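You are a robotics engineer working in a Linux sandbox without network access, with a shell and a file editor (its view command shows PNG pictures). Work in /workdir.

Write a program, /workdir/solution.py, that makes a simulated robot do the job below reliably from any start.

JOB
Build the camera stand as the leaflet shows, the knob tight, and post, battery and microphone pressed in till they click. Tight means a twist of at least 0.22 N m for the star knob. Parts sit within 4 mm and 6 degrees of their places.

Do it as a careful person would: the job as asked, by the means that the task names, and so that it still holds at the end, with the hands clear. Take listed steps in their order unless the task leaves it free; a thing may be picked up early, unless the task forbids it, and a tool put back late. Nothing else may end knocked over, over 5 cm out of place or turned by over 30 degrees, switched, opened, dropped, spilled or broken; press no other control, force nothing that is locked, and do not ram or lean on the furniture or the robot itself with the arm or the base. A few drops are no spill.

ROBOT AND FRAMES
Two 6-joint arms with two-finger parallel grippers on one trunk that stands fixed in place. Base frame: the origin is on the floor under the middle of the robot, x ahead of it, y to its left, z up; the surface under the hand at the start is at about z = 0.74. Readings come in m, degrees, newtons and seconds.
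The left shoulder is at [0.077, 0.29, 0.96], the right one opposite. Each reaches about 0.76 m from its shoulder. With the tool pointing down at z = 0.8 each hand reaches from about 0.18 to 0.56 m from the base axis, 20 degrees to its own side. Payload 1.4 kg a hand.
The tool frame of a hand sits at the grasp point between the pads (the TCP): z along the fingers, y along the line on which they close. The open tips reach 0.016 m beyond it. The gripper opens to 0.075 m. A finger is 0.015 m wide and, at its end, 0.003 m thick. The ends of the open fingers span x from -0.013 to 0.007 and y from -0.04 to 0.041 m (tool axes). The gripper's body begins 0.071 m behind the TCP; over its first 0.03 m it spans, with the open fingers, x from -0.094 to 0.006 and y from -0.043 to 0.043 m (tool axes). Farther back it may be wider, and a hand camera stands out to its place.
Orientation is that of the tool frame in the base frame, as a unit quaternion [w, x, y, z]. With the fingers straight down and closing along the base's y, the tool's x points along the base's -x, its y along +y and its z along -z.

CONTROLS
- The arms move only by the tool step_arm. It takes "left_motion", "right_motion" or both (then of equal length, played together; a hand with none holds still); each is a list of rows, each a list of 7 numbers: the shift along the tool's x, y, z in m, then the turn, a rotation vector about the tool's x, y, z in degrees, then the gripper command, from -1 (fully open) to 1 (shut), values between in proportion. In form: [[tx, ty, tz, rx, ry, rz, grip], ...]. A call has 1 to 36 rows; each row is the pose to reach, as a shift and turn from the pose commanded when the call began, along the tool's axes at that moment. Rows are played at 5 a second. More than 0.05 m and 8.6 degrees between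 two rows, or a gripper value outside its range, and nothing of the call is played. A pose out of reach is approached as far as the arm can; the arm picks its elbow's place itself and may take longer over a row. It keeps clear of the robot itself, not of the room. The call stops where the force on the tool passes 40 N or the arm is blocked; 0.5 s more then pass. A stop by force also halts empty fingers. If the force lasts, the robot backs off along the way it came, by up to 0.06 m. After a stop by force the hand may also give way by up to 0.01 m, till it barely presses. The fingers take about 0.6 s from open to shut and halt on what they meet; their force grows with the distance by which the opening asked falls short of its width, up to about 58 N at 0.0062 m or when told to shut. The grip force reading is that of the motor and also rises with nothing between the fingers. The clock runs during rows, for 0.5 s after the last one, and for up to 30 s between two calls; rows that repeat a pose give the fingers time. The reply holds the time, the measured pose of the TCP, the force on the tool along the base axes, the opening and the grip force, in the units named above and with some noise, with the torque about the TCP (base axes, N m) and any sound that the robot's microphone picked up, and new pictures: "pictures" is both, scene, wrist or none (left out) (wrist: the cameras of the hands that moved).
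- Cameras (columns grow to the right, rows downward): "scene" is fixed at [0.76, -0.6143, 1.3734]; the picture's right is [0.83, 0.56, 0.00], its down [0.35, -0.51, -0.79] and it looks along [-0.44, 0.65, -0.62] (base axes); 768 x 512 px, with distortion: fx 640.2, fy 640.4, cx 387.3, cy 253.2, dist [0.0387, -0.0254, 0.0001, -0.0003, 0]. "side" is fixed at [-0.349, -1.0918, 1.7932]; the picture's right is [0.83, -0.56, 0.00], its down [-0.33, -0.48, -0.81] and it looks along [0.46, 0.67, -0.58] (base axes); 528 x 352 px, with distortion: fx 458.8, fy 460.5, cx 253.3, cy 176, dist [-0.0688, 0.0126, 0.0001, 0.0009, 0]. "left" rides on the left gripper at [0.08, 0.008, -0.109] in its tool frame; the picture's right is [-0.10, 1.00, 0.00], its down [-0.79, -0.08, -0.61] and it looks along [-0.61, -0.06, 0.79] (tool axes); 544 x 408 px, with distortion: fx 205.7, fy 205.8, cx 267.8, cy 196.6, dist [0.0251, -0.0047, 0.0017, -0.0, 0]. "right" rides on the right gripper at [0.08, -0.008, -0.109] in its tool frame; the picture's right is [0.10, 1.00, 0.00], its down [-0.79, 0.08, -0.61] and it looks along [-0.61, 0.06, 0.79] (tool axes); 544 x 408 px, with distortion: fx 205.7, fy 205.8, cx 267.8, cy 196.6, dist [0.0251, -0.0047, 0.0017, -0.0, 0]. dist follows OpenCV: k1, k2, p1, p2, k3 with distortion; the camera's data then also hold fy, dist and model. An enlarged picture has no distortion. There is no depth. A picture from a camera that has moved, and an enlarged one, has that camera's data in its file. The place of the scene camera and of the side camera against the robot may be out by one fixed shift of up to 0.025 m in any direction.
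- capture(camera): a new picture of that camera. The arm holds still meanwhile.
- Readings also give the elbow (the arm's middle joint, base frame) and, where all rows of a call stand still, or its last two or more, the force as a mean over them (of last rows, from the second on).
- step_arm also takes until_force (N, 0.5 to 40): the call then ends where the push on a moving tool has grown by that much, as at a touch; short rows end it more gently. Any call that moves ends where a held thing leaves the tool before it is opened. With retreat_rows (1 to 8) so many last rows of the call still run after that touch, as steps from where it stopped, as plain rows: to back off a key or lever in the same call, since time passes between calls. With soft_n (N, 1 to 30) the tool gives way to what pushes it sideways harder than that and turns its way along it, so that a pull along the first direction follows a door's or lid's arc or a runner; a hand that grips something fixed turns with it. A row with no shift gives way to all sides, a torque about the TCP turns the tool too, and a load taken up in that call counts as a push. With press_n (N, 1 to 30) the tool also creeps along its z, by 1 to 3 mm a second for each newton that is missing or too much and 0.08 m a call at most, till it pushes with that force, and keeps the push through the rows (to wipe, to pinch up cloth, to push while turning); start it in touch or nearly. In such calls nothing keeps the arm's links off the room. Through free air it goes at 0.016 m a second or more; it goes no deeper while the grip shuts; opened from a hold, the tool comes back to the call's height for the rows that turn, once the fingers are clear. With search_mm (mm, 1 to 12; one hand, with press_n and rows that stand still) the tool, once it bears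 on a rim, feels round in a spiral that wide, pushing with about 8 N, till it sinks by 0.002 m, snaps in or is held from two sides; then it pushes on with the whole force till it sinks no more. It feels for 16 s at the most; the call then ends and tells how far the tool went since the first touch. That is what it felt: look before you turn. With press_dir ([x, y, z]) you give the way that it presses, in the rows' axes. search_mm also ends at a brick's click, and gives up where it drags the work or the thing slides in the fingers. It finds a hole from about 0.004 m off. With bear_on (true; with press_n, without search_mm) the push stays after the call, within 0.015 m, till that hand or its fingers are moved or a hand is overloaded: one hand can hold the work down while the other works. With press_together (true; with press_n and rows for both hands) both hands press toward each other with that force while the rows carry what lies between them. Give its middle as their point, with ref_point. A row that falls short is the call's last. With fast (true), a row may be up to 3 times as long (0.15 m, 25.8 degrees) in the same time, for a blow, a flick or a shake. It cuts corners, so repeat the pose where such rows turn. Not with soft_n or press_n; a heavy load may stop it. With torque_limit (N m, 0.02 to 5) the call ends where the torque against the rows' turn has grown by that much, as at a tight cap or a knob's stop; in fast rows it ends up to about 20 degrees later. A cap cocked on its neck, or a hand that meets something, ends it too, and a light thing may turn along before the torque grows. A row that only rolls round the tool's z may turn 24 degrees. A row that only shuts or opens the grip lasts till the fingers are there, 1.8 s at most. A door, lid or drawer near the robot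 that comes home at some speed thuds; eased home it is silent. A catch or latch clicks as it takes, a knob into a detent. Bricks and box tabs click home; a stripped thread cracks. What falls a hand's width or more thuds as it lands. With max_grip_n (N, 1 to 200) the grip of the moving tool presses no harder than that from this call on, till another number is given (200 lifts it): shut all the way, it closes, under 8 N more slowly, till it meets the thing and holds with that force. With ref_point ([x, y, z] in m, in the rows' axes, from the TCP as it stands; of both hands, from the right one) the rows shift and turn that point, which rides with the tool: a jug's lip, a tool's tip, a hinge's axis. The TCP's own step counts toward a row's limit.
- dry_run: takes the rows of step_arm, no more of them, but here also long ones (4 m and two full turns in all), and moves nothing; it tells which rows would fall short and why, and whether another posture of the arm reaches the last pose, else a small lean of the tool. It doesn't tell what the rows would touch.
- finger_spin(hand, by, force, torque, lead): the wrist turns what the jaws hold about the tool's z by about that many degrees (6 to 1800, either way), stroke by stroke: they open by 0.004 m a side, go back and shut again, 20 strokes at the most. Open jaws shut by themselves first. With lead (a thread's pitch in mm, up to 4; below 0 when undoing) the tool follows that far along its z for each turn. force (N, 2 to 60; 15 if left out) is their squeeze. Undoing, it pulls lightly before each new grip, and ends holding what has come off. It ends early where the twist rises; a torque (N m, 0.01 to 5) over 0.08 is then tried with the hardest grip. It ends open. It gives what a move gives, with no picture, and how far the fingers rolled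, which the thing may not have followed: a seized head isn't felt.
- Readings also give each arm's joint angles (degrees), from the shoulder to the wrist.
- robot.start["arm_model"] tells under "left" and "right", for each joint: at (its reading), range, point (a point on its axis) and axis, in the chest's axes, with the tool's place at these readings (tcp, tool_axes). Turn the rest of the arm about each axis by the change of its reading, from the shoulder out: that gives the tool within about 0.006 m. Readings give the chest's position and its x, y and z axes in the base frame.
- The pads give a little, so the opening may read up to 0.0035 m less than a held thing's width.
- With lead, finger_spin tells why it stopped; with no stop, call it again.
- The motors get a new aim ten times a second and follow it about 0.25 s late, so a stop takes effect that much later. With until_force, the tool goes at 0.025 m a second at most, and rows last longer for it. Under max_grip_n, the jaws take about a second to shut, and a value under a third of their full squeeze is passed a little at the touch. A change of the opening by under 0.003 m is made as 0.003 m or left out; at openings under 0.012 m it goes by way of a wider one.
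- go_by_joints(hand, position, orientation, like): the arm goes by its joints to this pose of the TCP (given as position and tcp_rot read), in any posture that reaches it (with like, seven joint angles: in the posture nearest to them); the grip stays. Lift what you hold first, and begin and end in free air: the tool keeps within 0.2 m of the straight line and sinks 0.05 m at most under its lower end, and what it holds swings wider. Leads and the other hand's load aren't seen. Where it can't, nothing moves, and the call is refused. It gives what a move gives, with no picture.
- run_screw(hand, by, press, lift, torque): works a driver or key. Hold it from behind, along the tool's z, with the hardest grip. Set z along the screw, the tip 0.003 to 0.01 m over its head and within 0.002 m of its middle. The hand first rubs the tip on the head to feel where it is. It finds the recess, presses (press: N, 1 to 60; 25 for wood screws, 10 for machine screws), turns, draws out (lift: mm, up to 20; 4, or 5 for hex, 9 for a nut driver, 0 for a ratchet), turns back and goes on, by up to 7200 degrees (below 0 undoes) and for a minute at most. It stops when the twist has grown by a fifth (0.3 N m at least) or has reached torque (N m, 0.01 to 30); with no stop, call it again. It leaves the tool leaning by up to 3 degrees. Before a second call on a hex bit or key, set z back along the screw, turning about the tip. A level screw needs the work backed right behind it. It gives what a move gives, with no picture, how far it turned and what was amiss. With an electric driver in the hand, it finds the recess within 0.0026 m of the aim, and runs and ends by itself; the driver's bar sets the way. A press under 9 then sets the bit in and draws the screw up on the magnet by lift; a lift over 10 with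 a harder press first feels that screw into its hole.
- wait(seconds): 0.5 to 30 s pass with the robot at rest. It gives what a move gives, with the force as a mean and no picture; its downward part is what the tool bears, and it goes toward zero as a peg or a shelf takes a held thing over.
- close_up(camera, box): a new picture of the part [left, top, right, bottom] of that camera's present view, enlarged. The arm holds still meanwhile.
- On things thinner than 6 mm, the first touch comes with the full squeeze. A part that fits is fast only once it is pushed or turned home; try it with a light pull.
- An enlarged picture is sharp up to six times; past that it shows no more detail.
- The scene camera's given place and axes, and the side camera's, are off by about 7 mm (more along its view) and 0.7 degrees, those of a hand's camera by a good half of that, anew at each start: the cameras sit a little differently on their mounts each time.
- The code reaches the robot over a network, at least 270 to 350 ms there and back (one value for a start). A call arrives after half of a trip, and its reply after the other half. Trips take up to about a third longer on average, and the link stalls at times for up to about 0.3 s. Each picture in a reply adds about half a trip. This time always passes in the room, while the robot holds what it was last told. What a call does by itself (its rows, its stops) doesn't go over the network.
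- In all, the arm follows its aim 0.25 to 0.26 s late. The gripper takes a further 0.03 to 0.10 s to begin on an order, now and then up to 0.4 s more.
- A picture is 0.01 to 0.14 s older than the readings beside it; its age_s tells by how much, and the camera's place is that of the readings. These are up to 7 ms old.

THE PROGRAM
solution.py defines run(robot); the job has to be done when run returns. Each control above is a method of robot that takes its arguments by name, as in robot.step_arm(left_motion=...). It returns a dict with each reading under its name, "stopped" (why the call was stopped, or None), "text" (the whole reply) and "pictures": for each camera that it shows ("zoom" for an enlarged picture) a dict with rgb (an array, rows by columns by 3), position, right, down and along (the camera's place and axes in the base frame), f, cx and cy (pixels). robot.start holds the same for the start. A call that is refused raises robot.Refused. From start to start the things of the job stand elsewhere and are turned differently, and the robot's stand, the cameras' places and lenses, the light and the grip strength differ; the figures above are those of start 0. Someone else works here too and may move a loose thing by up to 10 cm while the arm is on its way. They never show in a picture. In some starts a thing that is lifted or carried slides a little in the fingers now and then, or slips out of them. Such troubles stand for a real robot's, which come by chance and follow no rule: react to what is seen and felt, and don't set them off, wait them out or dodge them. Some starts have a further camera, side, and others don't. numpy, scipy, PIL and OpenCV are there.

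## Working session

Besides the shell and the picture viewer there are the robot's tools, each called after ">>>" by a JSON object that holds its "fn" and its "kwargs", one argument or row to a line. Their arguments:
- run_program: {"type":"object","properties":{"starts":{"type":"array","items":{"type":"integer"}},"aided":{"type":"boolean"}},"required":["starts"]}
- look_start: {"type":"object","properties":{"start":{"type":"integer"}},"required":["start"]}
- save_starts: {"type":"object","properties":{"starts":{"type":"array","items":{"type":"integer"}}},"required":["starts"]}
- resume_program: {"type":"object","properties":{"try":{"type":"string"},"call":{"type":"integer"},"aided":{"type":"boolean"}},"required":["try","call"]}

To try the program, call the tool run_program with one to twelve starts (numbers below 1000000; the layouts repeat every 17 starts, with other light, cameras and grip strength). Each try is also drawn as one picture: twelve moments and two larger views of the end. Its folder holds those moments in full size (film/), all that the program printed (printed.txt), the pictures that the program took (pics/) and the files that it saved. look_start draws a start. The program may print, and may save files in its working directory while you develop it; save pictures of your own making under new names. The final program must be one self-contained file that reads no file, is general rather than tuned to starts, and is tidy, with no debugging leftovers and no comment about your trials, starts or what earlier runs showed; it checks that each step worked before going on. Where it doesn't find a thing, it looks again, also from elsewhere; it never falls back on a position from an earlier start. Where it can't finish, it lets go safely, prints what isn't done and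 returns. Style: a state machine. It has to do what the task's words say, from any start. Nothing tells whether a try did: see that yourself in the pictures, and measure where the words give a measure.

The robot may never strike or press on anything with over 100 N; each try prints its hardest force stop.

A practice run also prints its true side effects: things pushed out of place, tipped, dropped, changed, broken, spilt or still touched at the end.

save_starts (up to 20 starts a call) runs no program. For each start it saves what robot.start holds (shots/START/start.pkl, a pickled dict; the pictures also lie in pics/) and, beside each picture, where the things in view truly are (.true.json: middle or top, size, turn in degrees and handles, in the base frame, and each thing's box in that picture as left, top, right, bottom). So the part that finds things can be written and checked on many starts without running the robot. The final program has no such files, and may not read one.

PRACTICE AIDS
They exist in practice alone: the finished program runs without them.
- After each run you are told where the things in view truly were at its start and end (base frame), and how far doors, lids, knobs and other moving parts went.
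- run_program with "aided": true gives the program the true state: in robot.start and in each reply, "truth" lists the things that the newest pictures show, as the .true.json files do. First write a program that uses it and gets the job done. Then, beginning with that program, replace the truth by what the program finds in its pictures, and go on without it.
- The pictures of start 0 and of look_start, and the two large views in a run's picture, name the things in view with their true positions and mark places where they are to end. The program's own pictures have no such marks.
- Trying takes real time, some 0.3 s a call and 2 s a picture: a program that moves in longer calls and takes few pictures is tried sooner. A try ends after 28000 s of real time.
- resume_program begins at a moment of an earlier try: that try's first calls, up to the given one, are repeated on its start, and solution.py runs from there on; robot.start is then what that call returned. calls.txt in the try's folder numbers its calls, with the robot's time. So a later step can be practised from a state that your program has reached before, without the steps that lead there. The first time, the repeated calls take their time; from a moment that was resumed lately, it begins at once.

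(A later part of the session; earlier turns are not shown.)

>>> {"fn": "run_program", "kwargs": {
  "starts": [107,108,109,110,111,112,113,114,115,116,117,118]
}}

```text
start 107: the program ran to its end; ended at 1075 s after 499 calls; force stops 0; side effects: none; picture: runs/030_start107/film.png
truly, at the start (base frame, m): stand plate middle [0.482, 0.038, 0.76], turned -95.0 degrees; ring lamp middle [0.636, 0.009, 0.75], turned -95.0 degrees; square spacer middle [0.678, 0.173, 0.754], turned 165.0 degrees; camera arm middle [0.334, 0.051, 0.75], turned 110.0 degrees; video camera middle [0.558, -0.199, 0.78], turned 152.0 degrees; square post middle [0.592, 0.191, 0.838], turned -88.0 degrees; star knob middle [0.426, 0.184, 0.753], turned 169.0 degrees; camera battery middle [0.437, -0.156, 0.75], turned 126.0 degrees; microphone middle [0.548, 0.235, 0.75], turned 72.0 degrees; post block middle [0.56, 0.19, 0.757], turned -88.0 degrees; swap box lid flap middle [0.49, -0.298, 0.741], turned to 0.0 degrees (shut 90.0, open 0.0); swap box left lid wing middle [0.374, -0.401, 0.741], turned to 0.0 degrees (shut 90.0, open 0.0); swap box lid middle [0.49, -0.404, 0.741], turned to 0.0 degrees (shut 90.0, open 0.0)
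truly, at the end (base frame, m): stand plate middle [0.482, 0.038, 0.76], turned -95.0 degrees; ring lamp middle [0.483, 0.042, 0.862], turned -95.0 degrees; square spacer middle [0.49, 0.112, 0.886], turned 174.0 degrees; camera arm middle [0.483, 0.049, 0.91], turned -96.0 degrees; video camera middle [0.478, 0.003, 0.922], turned -96.0 degrees; square post middle [0.489, 0.112, 0.842], turned -95.0 degrees; star knob middle [0.489, 0.112, 0.933], turned 81.0 degrees; camera battery middle [0.478, 0.002, 0.966], turned 84.0 degrees; microphone middle [0.525, -0.045, 0.802], turned -72.0 degrees; swap box left lid wing middle [0.374, -0.401, 0.741], turned to 0.0 degrees (shut 90.0, open 0.0); swap box lid flap middle [0.49, -0.298, 0.741], turned to 0.0 degrees (shut 90.0, open 0.0); swap box lid middle [0.49, -0.404, 0.741], turned to 0.0 degrees (shut 90.0, open 0.0); post block middle [0.559, 0.19, 0.757], turned -88.0 degrees; swap box left back ear middle [0.364, -0.516, 0.741], turned to 0.0 degrees (shut 90.0, open 0.0); swap box back wall middle [0.49, -0.515, 0.741], turned to -0.0 degrees (shut 90.0, open 0.0)
truly, parts that move: swap box lid flap turns from 90 (shut) to 0 (open) degrees: 0 at the start, 0 to 0 on the way, 0 at the end; swap box left lid wing turns from 90 (shut) to 0 (open) degrees: 0 at the start, 0 to 0 on the way, 0 at the end; swap box lid turns from 90 (shut) to 0 (open) degrees: 0 at the start, 0 to 0 on the way, 0 at the end; swap box left back ear turns from 90 (shut) to 0 (open) degrees: 0 at the start, 0 to 0 on the way, 0 at the end; swap box back wall turns from 90 (shut) to 0 (open) degrees: -0 at the start, -0 to -0 on the way, -0 at the end; swap box right lid wing turns from 90 (shut) to 0 (open) degrees: 0 at the start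, 0 to 0 on the way, 0 at the end; swap box right back ear turns from 90 (shut) to 0 (open) degrees: 0 at the start, 0 to 0 on the way, 0 at the end

start 108: the program ran to its end; ended at 876 s after 404 calls; force stops 0; side effects: none; picture: runs/030_start108/film.png
truly, at the start (base frame, m): stand plate middle [0.386, 0.012, 0.76], turned -85.0 degrees; ring lamp middle [0.548, 0.002, 0.75], turned -83.0 degrees; square spacer middle [0.249, 0.205, 0.754], turned -58.0 degrees; camera arm middle [0.247, -0.092, 0.75], turned -80.0 degrees; video camera middle [0.408, -0.192, 0.78], turned -119.0 degrees; square post middle [0.53, 0.218, 0.838], turned -91.0 degrees; star knob middle [0.58, 0.32, 0.753], turned 129.0 degrees; camera battery middle [0.515, -0.151, 0.75], turned -57.0 degrees; microphone middle [0.501, 0.161, 0.75], turned 50.0 degrees; post block middle [0.497, 0.218, 0.757], turned -91.0 degrees; swap box lid flap middle [0.39, -0.348, 0.741], turned to 0.0 degrees (shut 90.0, open 0.0); swap box left lid wing middle [0.274, -0.451, 0.741], turned to 0.0 degrees (shut 90.0, open 0.0); swap box lid middle [0.39, -0.454, 0.741], turned to 0.0 degrees (shut 90.0, open 0.0); stand leaflet middle [0.758, -0.061, 0.873], turned -89.0 degrees
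truly, at the end (base frame, m): stand plate middle [0.386, 0.012, 0.76], turned -85.0 degrees; ring lamp middle [0.385, 0.016, 0.862], turned -86.0 degrees; square spacer middle [0.38, 0.087, 0.886], turned 4.0 degrees; camera arm middle [0.385, 0.023, 0.91], turned -86.0 degrees; video camera middle [0.389, -0.023, 0.922], turned -86.0 degrees; square post middle [0.38, 0.087, 0.842], turned -86.0 degrees; star knob middle [0.38, 0.086, 0.933], turned -31.0 degrees; camera battery middle [0.389, -0.023, 0.966], turned -86.0 degrees; microphone middle [0.443, -0.062, 0.802], turned 75.0 degrees; swap box lid flap middle [0.39, -0.348, 0.741], turned to 0.0 degrees (shut 90.0, open 0.0); swap box left lid wing middle [0.274, -0.451, 0.741], turned to 0.0 degrees (shut 90.0, open 0.0); post block middle [0.497, 0.219, 0.757], turned -91.0 degrees; swap box lid middle [0.39, -0.454, 0.741], turned to 0.0 degrees (shut 90.0, open 0.0); swap box right lid wing middle [0.506, -0.451, 0.741], turned to 0.0 degrees (shut 90.0, open 0.0); swap box left back ear middle [0.264, -0.566, 0.741], turned to 0.0 degrees (shut 90.0, open 0.0); swap box back wall middle [0.39, -0.565, 0.741], turned to -0.0 degrees (shut 90.0, open 0.0)
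truly, parts that move: swap box lid flap turns from 90 (shut) to 0 (open) degrees: 0 at the start, 0 to 0 on the way, 0 at the end; swap box left lid wing turns from 90 (shut) to 0 (open) degrees: 0 at the start, 0 to 0 on the way, 0 at the end; swap box lid turns from 90 (shut) to 0 (open) degrees: 0 at the start, 0 to 0 on the way, 0 at the end; swap box right lid wing turns from 90 (shut) to 0 (open) degrees: 0 at the start, 0 to 0 on the way, 0 at the end; swap box left back ear turns from 90 (shut) to 0 (open) degrees: 0 at the start, 0 to 0 on the way, 0 at the end; swap box back wall turns from 90 (shut) to 0 (open) degrees: -0 at the start, -0 to -0 on the way, -0 at the end; swap box right back ear turns from 90 (shut) to 0 (open) degrees: 0 at the start, 0 to 0 on the way, 0 at the end

start 109: the program ran to its end; ended at 1132 s after 509 calls; force stops 0; side effects: none; picture: runs/030_start109/film.png
truly, at the start (base frame, m): stand plate middle [0.4, -0.036, 0.76], turned 91.0 degrees; ring lamp middle [0.628, -0.124, 0.75], turned 98.0 degrees; square spacer middle [0.534, 0.292, 0.754], turned 143.0 degrees; camera arm middle [0.361, 0.193, 0.75], turned 114.0 degrees; video camera middle [0.552, -0.285, 0.78], turned -163.0 degrees; square post middle [0.547, 0.166, 0.838], turned -93.0 degrees; star knob middle [0.541, 0.033, 0.753], turned 121.0 degrees; camera battery middle [0.351, -0.24, 0.75], turned -169.0 degrees; microphone middle [0.535, -0.101, 0.75], turned 63.0 degrees; post block middle [0.514, 0.168, 0.757], turned -93.0 degrees
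truly, at the end (base frame, m): stand plate middle [0.4, -0.036, 0.76], turned 91.0 degrees; ring lamp middle [0.4, -0.041, 0.862], turned 91.0 degrees; square spacer middle [0.402, -0.111, 0.886], turned 1.0 degrees; camera arm middle [0.4, -0.047, 0.91], turned 91.0 degrees; video camera middle [0.399, -0.001, 0.922], turned 91.0 degrees; square post middle [0.402, -0.111, 0.842], turned -178.0 degrees; star knob middle [0.402, -0.111, 0.933], turned -34.0 degrees; camera battery middle [0.399, -0.001, 0.966], turned -89.0 degrees; microphone middle [0.348, 0.041, 0.802], turned 141.0 degrees; post block middle [0.514, 0.168, 0.757], turned -93.0 degrees; swap box lid flap middle [0.49, -0.398, 0.741], turned to 0.0 degrees (shut 90.0, open 0.0); swap box left lid wing middle [0.374, -0.501, 0.741], turned to 0.0 degrees (shut 90.0, open 0.0); swap box lid middle [0.49, -0.504, 0.741], turned to 0.0 degrees (shut 90.0, open 0.0)
truly, parts that move: swap box lid flap turns from 90 (shut) to 0 (open) degrees: 0 at the start, 0 to 0 on the way, 0 at the end; swap box left lid wing turns from 90 (shut) to 0 (open) degrees: 0 at the start, 0 to 0 on the way, 0 at the end; swap box lid turns from 90 (shut) to 0 (open) degrees: 0 at the start, 0 to 0 on the way, 0 at the end; swap box right lid wing turns from 90 (shut) to 0 (open) degrees: 0 at the start, 0 to 0 on the way, 0 at the end; swap box right back ear turns from 90 (shut) to 0 (open) degrees: 0 at the start, 0 to 0 on the way, 0 at the end; swap box back wall turns from 90 (shut) to 0 (open) degrees: -0 at the start, -0 to -0 on the way, -0 at the end; swap box left back ear turns from 90 (shut) to 0 (open) degrees: 0 at the start, 0 to 0 on the way, 0 at the end

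start 110: the program ran to its end; ended at 1222 s after 542 calls; force stops 1, the hardest at 45 N; side effects: none; picture: runs/030_start110/film.png
truly, at the start (base frame, m): stand plate middle [0.484, -0.058, 0.76], turned -96.0 degrees; ring lamp middle [0.649, -0.117, 0.75], turned -97.0 degrees; square spacer middle [0.653, 0.065, 0.754], turned 127.0 degrees; camera arm middle [0.345, 0.01, 0.75], turned -85.0 degrees; video camera middle [0.415, -0.328, 0.78], turned 7.0 degrees; square post middle [0.612, 0.152, 0.838], turned -77.0 degrees; star knob middle [0.334, 0.239, 0.753], turned -6.0 degrees; camera battery middle [0.345, -0.15, 0.75], turned -16.0 degrees; microphone middle [0.51, 0.178, 0.75], turned 59.0 degrees; swap box lid flap middle [0.49, -0.398, 0.741], turned to 0.0 degrees (shut 90.0, open 0.0); post block middle [0.58, 0.145, 0.757], turned -77.0 degrees; swap box left lid wing middle [0.374, -0.501, 0.741], turned to 0.0 degrees (shut 90.0, open 0.0); swap box lid middle [0.49, -0.504, 0.741], turned to 0.0 degrees (shut 90.0, open 0.0)
truly, at the end (base frame, m): stand plate middle [0.484, -0.058, 0.76], turned -96.0 degrees; ring lamp middle [0.485, -0.054, 0.862], turned -96.0 degrees; square spacer middle [0.492, 0.016, 0.886], turned 174.0 degrees; camera arm middle [0.485, -0.047, 0.91], turned -96.0 degrees; video camera middle [0.479, -0.094, 0.922], turned -96.0 degrees; square post middle [0.492, 0.016, 0.842], turned -6.0 degrees; star knob middle [0.492, 0.016, 0.933], turned -110.0 degrees; camera battery middle [0.479, -0.094, 0.966], turned -96.0 degrees; microphone middle [0.525, -0.141, 0.802], turned -73.0 degrees; swap box lid flap middle [0.49, -0.398, 0.741], turned to 0.0 degrees (shut 90.0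, open 0.0); swap box left lid wing middle [0.374, -0.501, 0.741], turned to 0.0 degrees (shut 90.0, open 0.0); post block middle [0.576, 0.146, 0.757], turned -76.0 degrees; swap box lid middle [0.49, -0.504, 0.741], turned to 0.0 degrees (shut 90.0, open 0.0)
truly, parts that move: swap box lid flap turns from 90 (shut) to 0 (open) degrees: 0 at the start, 0 to 0 on the way, 0 at the end; swap box left lid wing turns from 90 (shut) to 0 (open) degrees: 0 at the start, 0 to 0 on the way, 0 at the end; swap box lid turns from 90 (shut) to 0 (open) degrees: 0 at the start, 0 to 0 on the way, 0 at the end; swap box right lid wing turns from 90 (shut) to 0 (open) degrees: 0 at the start, 0 to 0 on the way, 0 at the end; swap box back wall turns from 90 (shut) to 0 (open) degrees: -0 at the start, -0 to -0 on the way, -0 at the end; swap box right back ear turns from 90 (shut) to 0 (open) degrees: 0 at the start, 0 to 0 on the way, 0 at the end; swap box left back ear turns from 90 (shut) to 0 (open) degrees: 0 at the start, 0 to 0 on the way, 0 at the end

start 111: the program ran to its end; ended at 1068 s after 459 calls; force stops 0; side effects: none; picture: runs/030_start111/film.png
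truly, at the start (base frame, m): stand plate middle [0.48, 0.025, 0.76], turned -90.0 degrees; ring lamp middle [0.641, 0.093, 0.75], turned -94.0 degrees; square spacer middle [0.539, 0.183, 0.754], turned 177.0 degrees; camera arm middle [0.339, 0.015, 0.75], turned 75.0 degrees; video camera middle [0.332, -0.136, 0.78], turned -71.0 degrees; square post middle [0.626, 0.301, 0.838], turned -68.0 degrees; star knob middle [0.32, 0.144, 0.753], turned -179.0 degrees; camera battery middle [0.38, -0.239, 0.75], turned 87.0 degrees; microphone middle [0.615, 0.252, 0.75], turned 89.0 degrees; post block middle [0.596, 0.289, 0.757], turned -68.0 degrees; swap box lid flap middle [0.49, -0.298, 0.741], turned to 0.0 degrees (shut 90.0, open 0.0); swap box left lid wing middle [0.374, -0.401, 0.741], turned to 0.0 degrees (shut 90.0, open 0.0); swap box lid middle [0.49, -0.404, 0.741], turned to 0.0 degrees (shut 90.0, open 0.0)
truly, at the end (base frame, m): stand plate middle [0.48, 0.025, 0.76], turned -90.0 degrees; ring lamp middle [0.48, 0.03, 0.862], turned -90.0 degrees; square spacer middle [0.48, 0.1, 0.886], turned 180.0 degrees; camera arm middle [0.48, 0.036, 0.91], turned -91.0 degrees; video camera middle [0.48, -0.009, 0.922], turned -91.0 degrees; square post middle [0.48, 0.1, 0.842], turned -90.0 degrees; star knob middle [0.48, 0.1, 0.933], turned 22.0 degrees; camera battery middle [0.48, -0.009, 0.966], turned 89.0 degrees; microphone middle [0.53, -0.053, 0.802], turned -111.0 degrees; swap box left lid wing middle [0.374, -0.401, 0.741], turned to 0.0 degrees (shut 90.0, open 0.0); swap box lid flap middle [0.49, -0.298, 0.741], turned to 0.0 degrees (shut 90.0, open 0.0); swap box lid middle [0.49, -0.404, 0.741], turned to 0.0 degrees (shut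 90.0, open 0.0); swap box left back ear middle [0.364, -0.516, 0.741], turned to 0.0 degrees (shut 90.0, open 0.0); post block middle [0.596, 0.289, 0.757], turned -68.0 degrees; swap box back wall middle [0.49, -0.515, 0.741], turned to -0.0 degrees (shut 90.0, open 0.0)
truly, parts that move: swap box lid flap turns from 90 (shut) to 0 (open) degrees: 0 at the start, 0 to 0 on the way, 0 at the end; swap box left lid wing turns from 90 (shut) to 0 (open) degrees: 0 at the start, 0 to 0 on the way, 0 at the end; swap box lid turns from 90 (shut) to 0 (open) degrees: 0 at the start, 0 to 0 on the way, 0 at the end; swap box left back ear turns from 90 (shut) to 0 (open) degrees: 0 at the start, 0 to 0 on the way, 0 at the end; swap box back wall turns from 90 (shut) to 0 (open) degrees: -0 at the start, -0 to -0 on the way, -0 at the end; swap box right lid wing turns from 90 (shut) to 0 (open) degrees: 0 at the start, 0 to 0 on the way, 0 at the end; swap box right back ear turns from 90 (shut) to 0 (open) degrees: 0 at the start, 0 to 0 on the way, 0 at the end

start 112: the program ran to its end; ended at 879 s after 412 calls; force stops 0; side effects: none; picture: runs/030_start112/film.png
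truly, at the start (base frame, m): stand plate middle [0.384, -0.107, 0.76], turned -84.0 degrees; ring lamp middle [0.534, -0.083, 0.75], turned -88.0 degrees; square spacer middle [0.414, 0.186, 0.754], turned 139.0 degrees; camera arm middle [0.247, -0.094, 0.75], turned -98.0 degrees; video camera middle [0.469, -0.307, 0.78], turned 96.0 degrees; square post middle [0.475, 0.094, 0.838], turned -79.0 degrees; star knob middle [0.235, 0.254, 0.753], turned 136.0 degrees; camera battery middle [0.33, -0.313, 0.75], turned 138.0 degrees; microphone middle [0.253, 0.058, 0.75], turned 122.0 degrees; post block middle [0.443, 0.088, 0.757], turned -79.0 degrees; swap box lid flap middle [0.39, -0.398, 0.741], turned to 0.0 degrees (shut 90.0, open 0.0); swap box left lid wing middle [0.274, -0.501, 0.741], turned to 0.0 degrees (shut 90.0, open 0.0); stand leaflet middle [0.716, -0.076, 0.873], turned -95.0 degrees
truly, at the end (base frame, m): stand plate middle [0.384, -0.107, 0.76], turned -84.0 degrees; ring lamp middle [0.384, -0.103, 0.862], turned -84.0 degrees; square spacer middle [0.376, -0.033, 0.886], turned 96.0 degrees; camera arm middle [0.383, -0.096, 0.91], turned -85.0 degrees; video camera middle [0.387, -0.143, 0.922], turned -84.0 degrees; square post middle [0.376, -0.033, 0.842], turned -174.0 degrees; star knob middle [0.376, -0.033, 0.933], turned 89.0 degrees; camera battery middle [0.387, -0.143, 0.966], turned 96.0 degrees; microphone middle [0.441, -0.18, 0.802], turned -108.0 degrees; swap box lid flap middle [0.39, -0.398, 0.741], turned to 0.0 degrees (shut 90.0, open 0.0); post block middle [0.443, 0.088, 0.757], turned -79.0 degrees; swap box left lid wing middle [0.274, -0.501, 0.741], turned to 0.0 degrees (shut 90.0, open 0.0);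 swap box lid middle [0.39, -0.504, 0.741], turned to 0.0 degrees (shut 90.0, open 0.0); swap box right lid wing middle [0.506, -0.501, 0.741], turned to 0.0 degrees (shut 90.0, open 0.0)
truly, parts that move: swap box lid flap turns from 90 (shut) to 0 (open) degrees: 0 at the start, 0 to 0 on the way, 0 at the end; swap box left lid wing turns from 90 (shut) to 0 (open) degrees: 0 at the start, 0 to 0 on the way, 0 at the end; swap box lid turns from 90 (shut) to 0 (open) degrees: 0 at the start, 0 to 0 on the way, 0 at the end; swap box right lid wing turns from 90 (shut) to 0 (open) degrees: 0 at the start, 0 to 0 on the way, 0 at the end; swap box back wall turns from 90 (shut) to 0 (open) degrees: -0 at the start, -0 to -0 on the way, -0 at the end; swap box right back ear turns from 90 (shut) to 0 (open) degrees: 0 at the start, 0 to 0 on the way, 0 at the end; swap box left back ear turns from 90 (shut) to 0 (open) degrees: 0 at the start, 0 to 0 on the way, 0 at the end

start 113: the program ran to its end; ended at 1131 s after 535 calls; force stops 0; side effects: none; picture: runs/030_start113/film.png
truly, at the start (base frame, m): stand plate middle [0.469, -0.15, 0.76], turned 95.0 degrees; ring lamp middle [0.622, -0.068, 0.75], turned -84.0 degrees; square spacer middle [0.436, 0.265, 0.754], turned 50.0 degrees; camera arm middle [0.328, -0.011, 0.75], turned 75.0 degrees; video camera middle [0.56, -0.308, 0.78], turned -46.0 degrees; square post middle [0.507, 0.107, 0.838], turned -62.0 degrees; star knob middle [0.513, 0.271, 0.753], turned -90.0 degrees; camera battery middle [0.333, -0.274, 0.75], turned 81.0 degrees; microphone middle [0.54, 0.067, 0.75], turned 125.0 degrees; post block middle [0.478, 0.092, 0.757], turned -62.0 degrees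; swap box lid flap middle [0.49, -0.398, 0.741], turned to 0.0 degrees (shut 90.0, open 0.0); swap box left lid wing middle [0.374, -0.501, 0.741], turned to 0.0 degrees (shut 90.0, open 0.0)
truly, at the end (base frame, m): stand plate middle [0.469, -0.15, 0.76], turned 95.0 degrees; ring lamp middle [0.47, -0.154, 0.862], turned 95.0 degrees; square spacer middle [0.476, -0.224, 0.886], turned 5.0 degrees; camera arm middle [0.47, -0.161, 0.91], turned 95.0 degrees; video camera middle [0.467, -0.115, 0.922], turned 95.0 degrees; square post middle [0.476, -0.224, 0.842], turned -85.0 degrees; star knob middle [0.476, -0.224, 0.933], turned 90.0 degrees; camera battery middle [0.466, -0.115, 0.966], turned 94.0 degrees; microphone middle [0.412, -0.076, 0.802], turned 115.0 degrees; post block middle [0.477, 0.092, 0.757], turned -62.0 degrees; swap box lid flap middle [0.49, -0.398, 0.741], turned to 0.0 degrees (shut 90.0, open 0.0); swap box left lid wing middle [0.374, -0.501, 0.741], turned to 0.0 degrees (shut 90.0, open 0.0); swap box lid middle [0.49, -0.504, 0.741], turned to 0.0 degrees (shut 90.0, open 0.0)
truly, parts that move: swap box lid flap turns from 90 (shut) to 0 (open) degrees: 0 at the start, 0 to 0 on the way, 0 at the end; swap box left lid wing turns from 90 (shut) to 0 (open) degrees: 0 at the start, 0 to 0 on the way, 0 at the end; swap box lid turns from 90 (shut) to 0 (open) degrees: 0 at the start, 0 to 0 on the way, 0 at the end; swap box right lid wing turns from 90 (shut) to 0 (open) degrees: 0 at the start, 0 to 0 on the way, 0 at the end; swap box back wall turns from 90 (shut) to 0 (open) degrees: -0 at the start, -0 to -0 on the way, -0 at the end; swap box right back ear turns from 90 (shut) to 0 (open) degrees: 0 at the start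, 0 to 0 on the way, 0 at the end; swap box left back ear turns from 90 (shut) to 0 (open) degrees: 0 at the start, 0 to 0 on the way, 0 at the end

start 114: the program ran to its end; ended at 1170 s after 522 calls; force stops 0; side effects: none; picture: runs/030_start114/film.png
truly, at the start (base frame, m): stand plate middle [0.483, -0.112, 0.76], turned -94.0 degrees; ring lamp middle [0.629, -0.106, 0.75], turned -85.0 degrees; square spacer middle [0.41, 0.206, 0.754], turned -160.0 degrees; camera arm middle [0.335, 0.073, 0.75], turned -75.0 degrees; video camera middle [0.349, -0.293, 0.78], turned 119.0 degrees; square post middle [0.51, 0.084, 0.838], turned -67.0 degrees; star knob middle [0.315, -0.168, 0.753], turned 88.0 degrees; camera battery middle [0.486, -0.264, 0.75], turned 110.0 degrees; microphone middle [0.546, 0.137, 0.75], turned 64.0 degrees; post block middle [0.48, 0.071, 0.757], turned -67.0 degrees; swap box lid flap middle [0.49, -0.398, 0.741], turned to 0.0 degrees (shut 90.0, open 0.0); swap box left lid wing middle [0.374, -0.501, 0.741], turned to 0.0 degrees (shut 90.0, open 0.0); swap box lid middle [0.49, -0.504, 0.741], turned to 0.0 degrees (shut 90.0, open 0.0)
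truly, at the end (base frame, m): stand plate middle [0.483, -0.112, 0.76], turned -94.0 degrees; ring lamp middle [0.483, -0.107, 0.862], turned -94.0 degrees; square spacer middle [0.489, -0.037, 0.886], turned 176.0 degrees; camera arm middle [0.484, -0.1, 0.91], turned -95.0 degrees; video camera middle [0.48, -0.146, 0.922], turned -95.0 degrees; square post middle [0.489, -0.037, 0.842], turned -4.0 degrees; star knob middle [0.489, -0.037, 0.933], turned -46.0 degrees; camera battery middle [0.48, -0.146, 0.966], turned 85.0 degrees; microphone middle [0.527, -0.193, 0.802], turned -104.0 degrees; post block middle [0.48, 0.071, 0.757], turned -67.0 degrees; swap box lid flap middle [0.49, -0.398, 0.741], turned to 0.0 degrees (shut 90.0, open 0.0); swap box left lid wing middle [0.374, -0.501, 0.741], turned to 0.0 degrees (shut 90.0, open 0.0); swap box lid middle [0.49, -0.504, 0.741], turned to 0.0 degrees (shut 90.0, open 0.0)
truly, parts that move: swap box lid flap turns from 90 (shut) to 0 (open) degrees: 0 at the start, 0 to 0 on the way, 0 at the end; swap box left lid wing turns from 90 (shut) to 0 (open) degrees: 0 at the start, 0 to 0 on the way, 0 at the end; swap box lid turns from 90 (shut) to 0 (open) degrees: 0 at the start, 0 to 0 on the way, 0 at the end; swap box right lid wing turns from 90 (shut) to 0 (open) degrees: 0 at the start, 0 to 0 on the way, 0 at the end; swap box left back ear turns from 90 (shut) to 0 (open) degrees: 0 at the start, 0 to 0 on the way, 0 at the end; swap box back wall turns from 90 (shut) to 0 (open) degrees: -0 at the start, -0 to -0 on the way, -0 at the end

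start 115: the program ran to its end; ended at 319 s after 150 calls; force stops 0; side effects: none; picture: runs/030_start115/film.png
truly, at the start (base frame, m): stand plate middle [0.441, -0.021, 0.76], turned -91.0 degrees; ring lamp middle [0.607, -0.011, 0.75], turned 91.0 degrees; square spacer middle [0.338, 0.148, 0.754], turned 166.0 degrees; camera arm middle [0.303, -0.089, 0.75], turned -72.0 degrees; video camera middle [0.537, -0.192, 0.78], turned -25.0 degrees; square post middle [0.619, 0.199, 0.838], turned -98.0 degrees; star knob middle [0.375, 0.221, 0.753], turned -31.0 degrees; camera battery middle [0.283, -0.213, 0.75], turned 90.0 degrees; microphone middle [0.541, 0.17, 0.75], turned 97.0 degrees; post block middle [0.587, 0.203, 0.757], turned -98.0 degrees; swap box lid flap middle [0.44, -0.348, 0.741], turned to 0.0 degrees (shut 90.0, open 0.0)
truly, at the end (base frame, m): stand plate middle [0.441, -0.021, 0.76], turned -91.0 degrees; ring lamp middle [0.424, -0.046, 0.775], turned -84.0 degrees; square spacer middle [0.338, 0.148, 0.754], turned 166.0 degrees; camera arm middle [0.303, -0.089, 0.75], turned -72.0 degrees; video camera middle [0.537, -0.192, 0.78], turned -25.0 degrees; square post middle [0.443, 0.054, 0.842], turned -91.0 degrees; star knob middle [0.375, 0.221, 0.753], turned -31.0 degrees; camera battery middle [0.283, -0.213, 0.75], turned 90.0 degrees; microphone middle [0.541, 0.17, 0.75], turned 97.0 degrees; swap box lid flap middle [0.44, -0.348, 0.741], turned to 0.0 degrees (shut 90.0, open 0.0); swap box left lid wing middle [0.324, -0.451, 0.741], turned to 0.0 degrees (shut 90.0, open 0.0); swap box lid middle [0.44, -0.454, 0.741], turned to 0.0 degrees (shut 90.0, open 0.0); post block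 middle [0.586, 0.203, 0.757], turned -98.0 degrees; swap box right lid wing middle [0.556, -0.451, 0.741], turned to 0.0 degrees (shut 90.0, open 0.0)
truly, parts that move: swap box lid flap turns from 90 (shut) to 0 (open) degrees: 0 at the start, 0 to 0 on the way, 0 at the end; swap box left lid wing turns from 90 (shut) to 0 (open) degrees: 0 at the start, 0 to 0 on the way, 0 at the end; swap box lid turns from 90 (shut) to 0 (open) degrees: 0 at the start, 0 to 0 on the way, 0 at the end; swap box left back ear turns from 90 (shut) to 0 (open) degrees: 0 at the start, 0 to 0 on the way, 0 at the end; swap box right lid wing turns from 90 (shut) to 0 (open) degrees: 0 at the start, 0 to 0 on the way, 0 at the end; swap box right back ear turns from 90 (shut) to 0 (open) degrees: 0 at the start, 0 to 0 on the way, 0 at the end; swap box back wall turns from 90 (shut) to 0 (open) degrees: -0 at the start, -0 to -0 on the way, -0 at the end
Not done: the lamp is not mounted, the spacer is not mounted, the arm is not mounted, the knob is not mounted, the camera is not mounted, the battery is not mounted, the microphone is not mounted, the knob is not tight

start 116: the program ran to its end; ended at 1158 s after 522 calls; force stops 0; side effects: none; picture: runs/030_start116/film.png
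truly, at the start (base frame, m): stand plate middle [0.371, -0.064, 0.76], turned 92.0 degrees; ring lamp middle [0.529, -0.124, 0.75], turned -87.0 degrees; square spacer middle [0.452, 0.235, 0.754], turned 49.0 degrees; camera arm middle [0.241, -0.14, 0.75], turned -97.0 degrees; video camera middle [0.419, -0.232, 0.78], turned -110.0 degrees; square post middle [0.527, 0.097, 0.838], turned -106.0 degrees; star knob middle [0.346, 0.13, 0.753], turned -132.0 degrees; camera battery middle [0.323, -0.269, 0.75], turned -175.0 degrees; microphone middle [0.479, 0.214, 0.75], turned 132.0 degrees; swap box left lid wing middle [0.274, -0.501, 0.741], turned to 0.0 degrees (shut 90.0, open 0.0); swap box lid flap middle [0.39, -0.398, 0.741], turned to 0.0 degrees (shut 90.0, open 0.0); swap box lid middle [0.39, -0.504, 0.741], turned to 0.0 degrees (shut 90.0, open 0.0); swap box left back ear middle [0.264, -0.616, 0.741], turned to 0.0 degrees (shut 90.0, open 0.0); post block middle [0.496, 0.106, 0.757], turned -106.0 degrees; swap box back wall middle [0.39, -0.615, 0.741], turned to -0.0 degrees (shut 90.0, open 0.0); swap box right lid wing middle [0.506, -0.501, 0.741], turned to 0.0 degrees (shut 90.0, open 0.0)
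truly, at the end (base frame, m): stand plate middle [0.371, -0.064, 0.76], turned 92.0 degrees; ring lamp middle [0.371, -0.069, 0.862], turned 92.0 degrees; square spacer middle [0.374, -0.139, 0.886], turned 2.0 degrees; camera arm middle [0.371, -0.076, 0.91], turned 92.0 degrees; video camera middle [0.37, -0.03, 0.922], turned 92.0 degrees; square post middle [0.374, -0.139, 0.842], turned -178.0 degrees; star knob middle [0.374, -0.139, 0.933], turned 87.0 degrees; camera battery middle [0.37, -0.03, 0.966], turned 92.0 degrees; microphone middle [0.318, 0.012, 0.802], turned 52.0 degrees; swap box lid flap middle [0.39, -0.398, 0.742], turned to -0.3 degrees (shut 90.0, open 0.0); post block middle [0.494, 0.105, 0.757], turned -108.0 degrees; swap box left lid wing middle [0.274, -0.501, 0.742], turned to 0.0 degrees (shut 90.0, open 0.0); swap box lid middle [0.39, -0.504, 0.742], turned to 0.0 degrees (shut 90.0, open 0.0); swap box right lid wing middle [0.506, -0.501, 0.742], turned to -0.0 degrees (shut 90.0, open 0.0)
truly, parts that move: swap box left lid wing turns from 90 (shut) to 0 (open) degrees: 0 at the start, 0 to 0 on the way, 0 at the end; swap box lid flap turns from 90 (shut) to 0 (open) degrees: 0 at the start, -0.3 to 0 on the way, -0.3 at the end; swap box lid turns from 90 (shut) to 0 (open) degrees: 0 at the start, 0 to 0 on the way, 0 at the end; swap box left back ear turns from 90 (shut) to 0 (open) degrees: 0 at the start, 0 to 0 on the way, 0 at the end; swap box back wall turns from 90 (shut) to 0 (open) degrees: -0 at the start, -0 to -0 on the way, 0 at the end; swap box right lid wing turns from 90 (shut) to 0 (open) degrees: 0 at the start, 0 to 0 on the way, -0 at the end; swap box left side turns from 90 (shut) to 0 (open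) degrees: 0 at the start, 0 to 0 on the way, 0 at the end; swap box right back ear turns from 90 (shut) to 0 (open) degrees: 0 at the start, 0 to 0 on the way, 0 at the end

start 117: the program ran to its end; ended at 1065 s after 469 calls; force stops 0; side effects: none; picture: runs/030_start117/film.png
truly, at the start (base frame, m): stand plate middle [0.48, -0.025, 0.76], turned -90.0 degrees; ring lamp middle [0.658, -0.015, 0.75], turned -65.0 degrees; square spacer middle [0.553, 0.122, 0.754], turned 7.0 degrees; camera arm middle [0.339, 0.032, 0.75], turned -99.0 degrees; video camera middle [0.525, -0.199, 0.78], turned 101.0 degrees; square post middle [0.601, 0.253, 0.838], turned -60.0 degrees; star knob middle [0.39, 0.26, 0.753], turned 93.0 degrees; camera battery middle [0.393, -0.218, 0.75], turned 152.0 degrees; microphone middle [0.688, 0.197, 0.75], turned 16.0 degrees; post block middle [0.572, 0.237, 0.757], turned -60.0 degrees; swap box lid flap middle [0.49, -0.348, 0.741], turned to 0.0 degrees (shut 90.0, open 0.0); swap box left lid wing middle [0.374, -0.451, 0.741], turned to 0.0 degrees (shut 90.0, open 0.0); swap box lid middle [0.49, -0.454, 0.741], turned to 0.0 degrees (shut 90.0, open 0.0)
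truly, at the end (base frame, m): 
truly, parts that move: swap box lid flap turns from 90 (shut) to 0 (open) degrees: 0 at the start, 0 to 0 on the way, 0 at the end; swap box left lid wing turns from 90 (shut) to 0 (open) degrees: 0 at the start, 0 to 0 on the way, 0 at the end; swap box lid turns from 90 (shut) to 0 (open) degrees: 0 at the start, 0 to 0 on the way, 0 at the end; swap box left back ear turns from 90 (shut) to 0 (open) degrees: 0 at the start, 0 to 0 on the way, 0 at the end; swap box right lid wing turns from 90 (shut) to 0 (open) degrees: 0 at the start, 0 to 0 on the way, 0 at the end; swap box back wall turns from 90 (shut) to 0 (open) degrees: -0 at the start, -0 to -0 on the way, -0 at the end; swap box right back ear turns from 90 (shut) to 0 (open) degrees: 0 at the start, 0 to 0 on the way, 0 at the end
Not done: the battery is not mounted, the microphone is not mounted

start 118: the program ran to its end; ended at 989 s after 450 calls; force stops 0; side effects: none; picture: runs/030_start118/film.png
truly, at the start (base frame, m): stand plate middle [0.388, 0.006, 0.76], turned -87.0 degrees; ring lamp middle [0.527, -0.066, 0.75], turned -90.0 degrees; square spacer middle [0.56, 0.07, 0.754], turned -52.0 degrees; camera arm middle [0.248, 0.016, 0.75], turned -79.0 degrees; video camera middle [0.356, -0.225, 0.78], turned 79.0 degrees; square post middle [0.485, 0.18, 0.838], turned -80.0 degrees; star knob middle [0.322, 0.287, 0.753], turned 174.0 degrees; camera battery middle [0.281, -0.142, 0.75], turned 124.0 degrees; microphone middle [0.467, 0.288, 0.75], turned 94.0 degrees; post block middle [0.453, 0.175, 0.757], turned -80.0 degrees; swap box lid flap middle [0.39, -0.348, 0.741], turned to 0.0 degrees (shut 90.0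, open 0.0)
truly, at the end (base frame, m): stand plate middle [0.388, 0.006, 0.76], turned -87.0 degrees; ring lamp middle [0.388, 0.01, 0.862], turned -87.0 degrees; square spacer middle [0.385, 0.08, 0.886], turned 3.0 degrees; camera arm middle [0.387, 0.017, 0.91], turned -88.0 degrees; video camera middle [0.39, -0.029, 0.922], turned -88.0 degrees; square post middle [0.384, 0.08, 0.842], turned 3.0 degrees; star knob middle [0.384, 0.08, 0.933], turned 29.0 degrees; camera battery middle [0.39, -0.029, 0.966], turned 92.0 degrees; microphone middle [0.442, -0.07, 0.802], turned -66.0 degrees; swap box lid flap middle [0.39, -0.348, 0.741], turned to 0.0 degrees (shut 90.0, open 0.0); post block middle [0.453, 0.175, 0.757], turned -80.0 degrees; swap box left lid wing middle [0.274, -0.451, 0.741], turned to 0.0 degrees (shut 90.0, open 0.0); swap box lid middle [0.39, -0.454, 0.741], turned to 0.0 degrees (shut 90.0, open 0.0); swap box right lid wing middle [0.506, -0.451, 0.741], turned to 0.0 degrees (shut 90.0, open 0.0); swap box left back ear middle [0.264, -0.566, 0.741], turned to 0.0 degrees (shut 90.0, open 0.0); swap box back wall middle [0.39, -0.565, 0.741], turned to -0.0 degrees (shut 90.0, open 0.0)
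truly, parts that move: swap box lid flap turns from 90 (shut) to 0 (open) degrees: 0 at the start, 0 to 0 on the way, 0 at the end; swap box left lid wing turns from 90 (shut) to 0 (open) degrees: 0 at the start, 0 to 0 on the way, 0 at the end; swap box lid turns from 90 (shut) to 0 (open) degrees: 0 at the start, 0 to 0 on the way, 0 at the end; swap box right lid wing turns from 90 (shut) to 0 (open) degrees: 0 at the start, 0 to 0 on the way, 0 at the end; swap box left back ear turns from 90 (shut) to 0 (open) degrees: 0 at the start, 0 to 0 on the way, 0 at the end; swap box back wall turns from 90 (shut) to 0 (open) degrees: -0 at the start, -0 to -0 on the way, -0 at the end
```

```bash
cd /workdir; cp solution.py dev/final_030.py; ls runs/030_start115 runs/030_start115/pics | head -40; tail -n 60 runs/030_start115/calls.txt | cut -c1-220
```

```text
runs/030_start115:
calls.txt
film
film.png
pics
printed.txt
solution.py

runs/030_start115/pics:
000_left.json
000_left.png
000_right.json
000_right.png
000_scene.json
000_scene.png
000_side.json
000_side.png
001_zoom.json
001_zoom.png
003_zoom.json
003_zoom.png
004_zoom.json
004_zoom.png
005_zoom.json
005_zoom.png
006_zoom.json
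006_zoom.png
008_zoom.json
008_zoom.png
009_zoom.json
009_zoom.png
010_zoom.json
010_zoom.png
011_zoom.json
011_zoom.png
012_zoom.json
012_zoom.png
014_zoom.json
014_zoom.png
015_zoom.json
91 207.2 s step_arm
92 209.3 s step_arm
93 209.7 s close_up
94 210.6 s close_up
95 220.1 s step_arm
96 220.6 s capture
97 221.3 s close_up
98 222.2 s close_up
99 227.1 s step_arm
100 228.5 s step_arm
101 229.8 s step_arm
102 232.1 s step_arm
103 232.6 s close_up
104 233.6 s close_up
105 234.3 s capture
106 235.4 s close_up
107 236.3 s close_up
108 240.9 s step_arm
109 242.2 s step_arm
110 245.6 s step_arm
111 245.9 s capture
112 247.3 s close_up
113 248.1 s close_up
114 250.8 s step_arm
115 251.2 s close_up
116 256.2 s step_arm
117 256.6 s close_up
118 261.2 s step_arm
119 261.6 s close_up
120 263.7 s step_arm
121 265.8 s step_arm
122 266.2 s close_up
123 267.4 s close_up
124 276.3 s step_arm
125 276.7 s capture
126 277.5 s close_up
127 279.0 s close_up
128 279.9 s close_up
129 285.0 s step_arm
130 285.4 s close_up
131 286.5 s close_up
132 287.5 s close_up
133 289.3 s wait
134 290.8 s wait
135 292.4 s wait
136 293.9 s wait
137 295.3 s wait
138 296.8 s wait
139 298.3 s wait
140 299.8 s wait
141 301.2 s wait
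142 302.7 s wait
143 304.3 s wait
144 305.7 s wait
145 307.2 s wait
146 309.1 s step_arm
147 310.4 s step_arm
148 311.9 s step_arm
149 313.9 s step_arm
150 318.4 s step_arm
```

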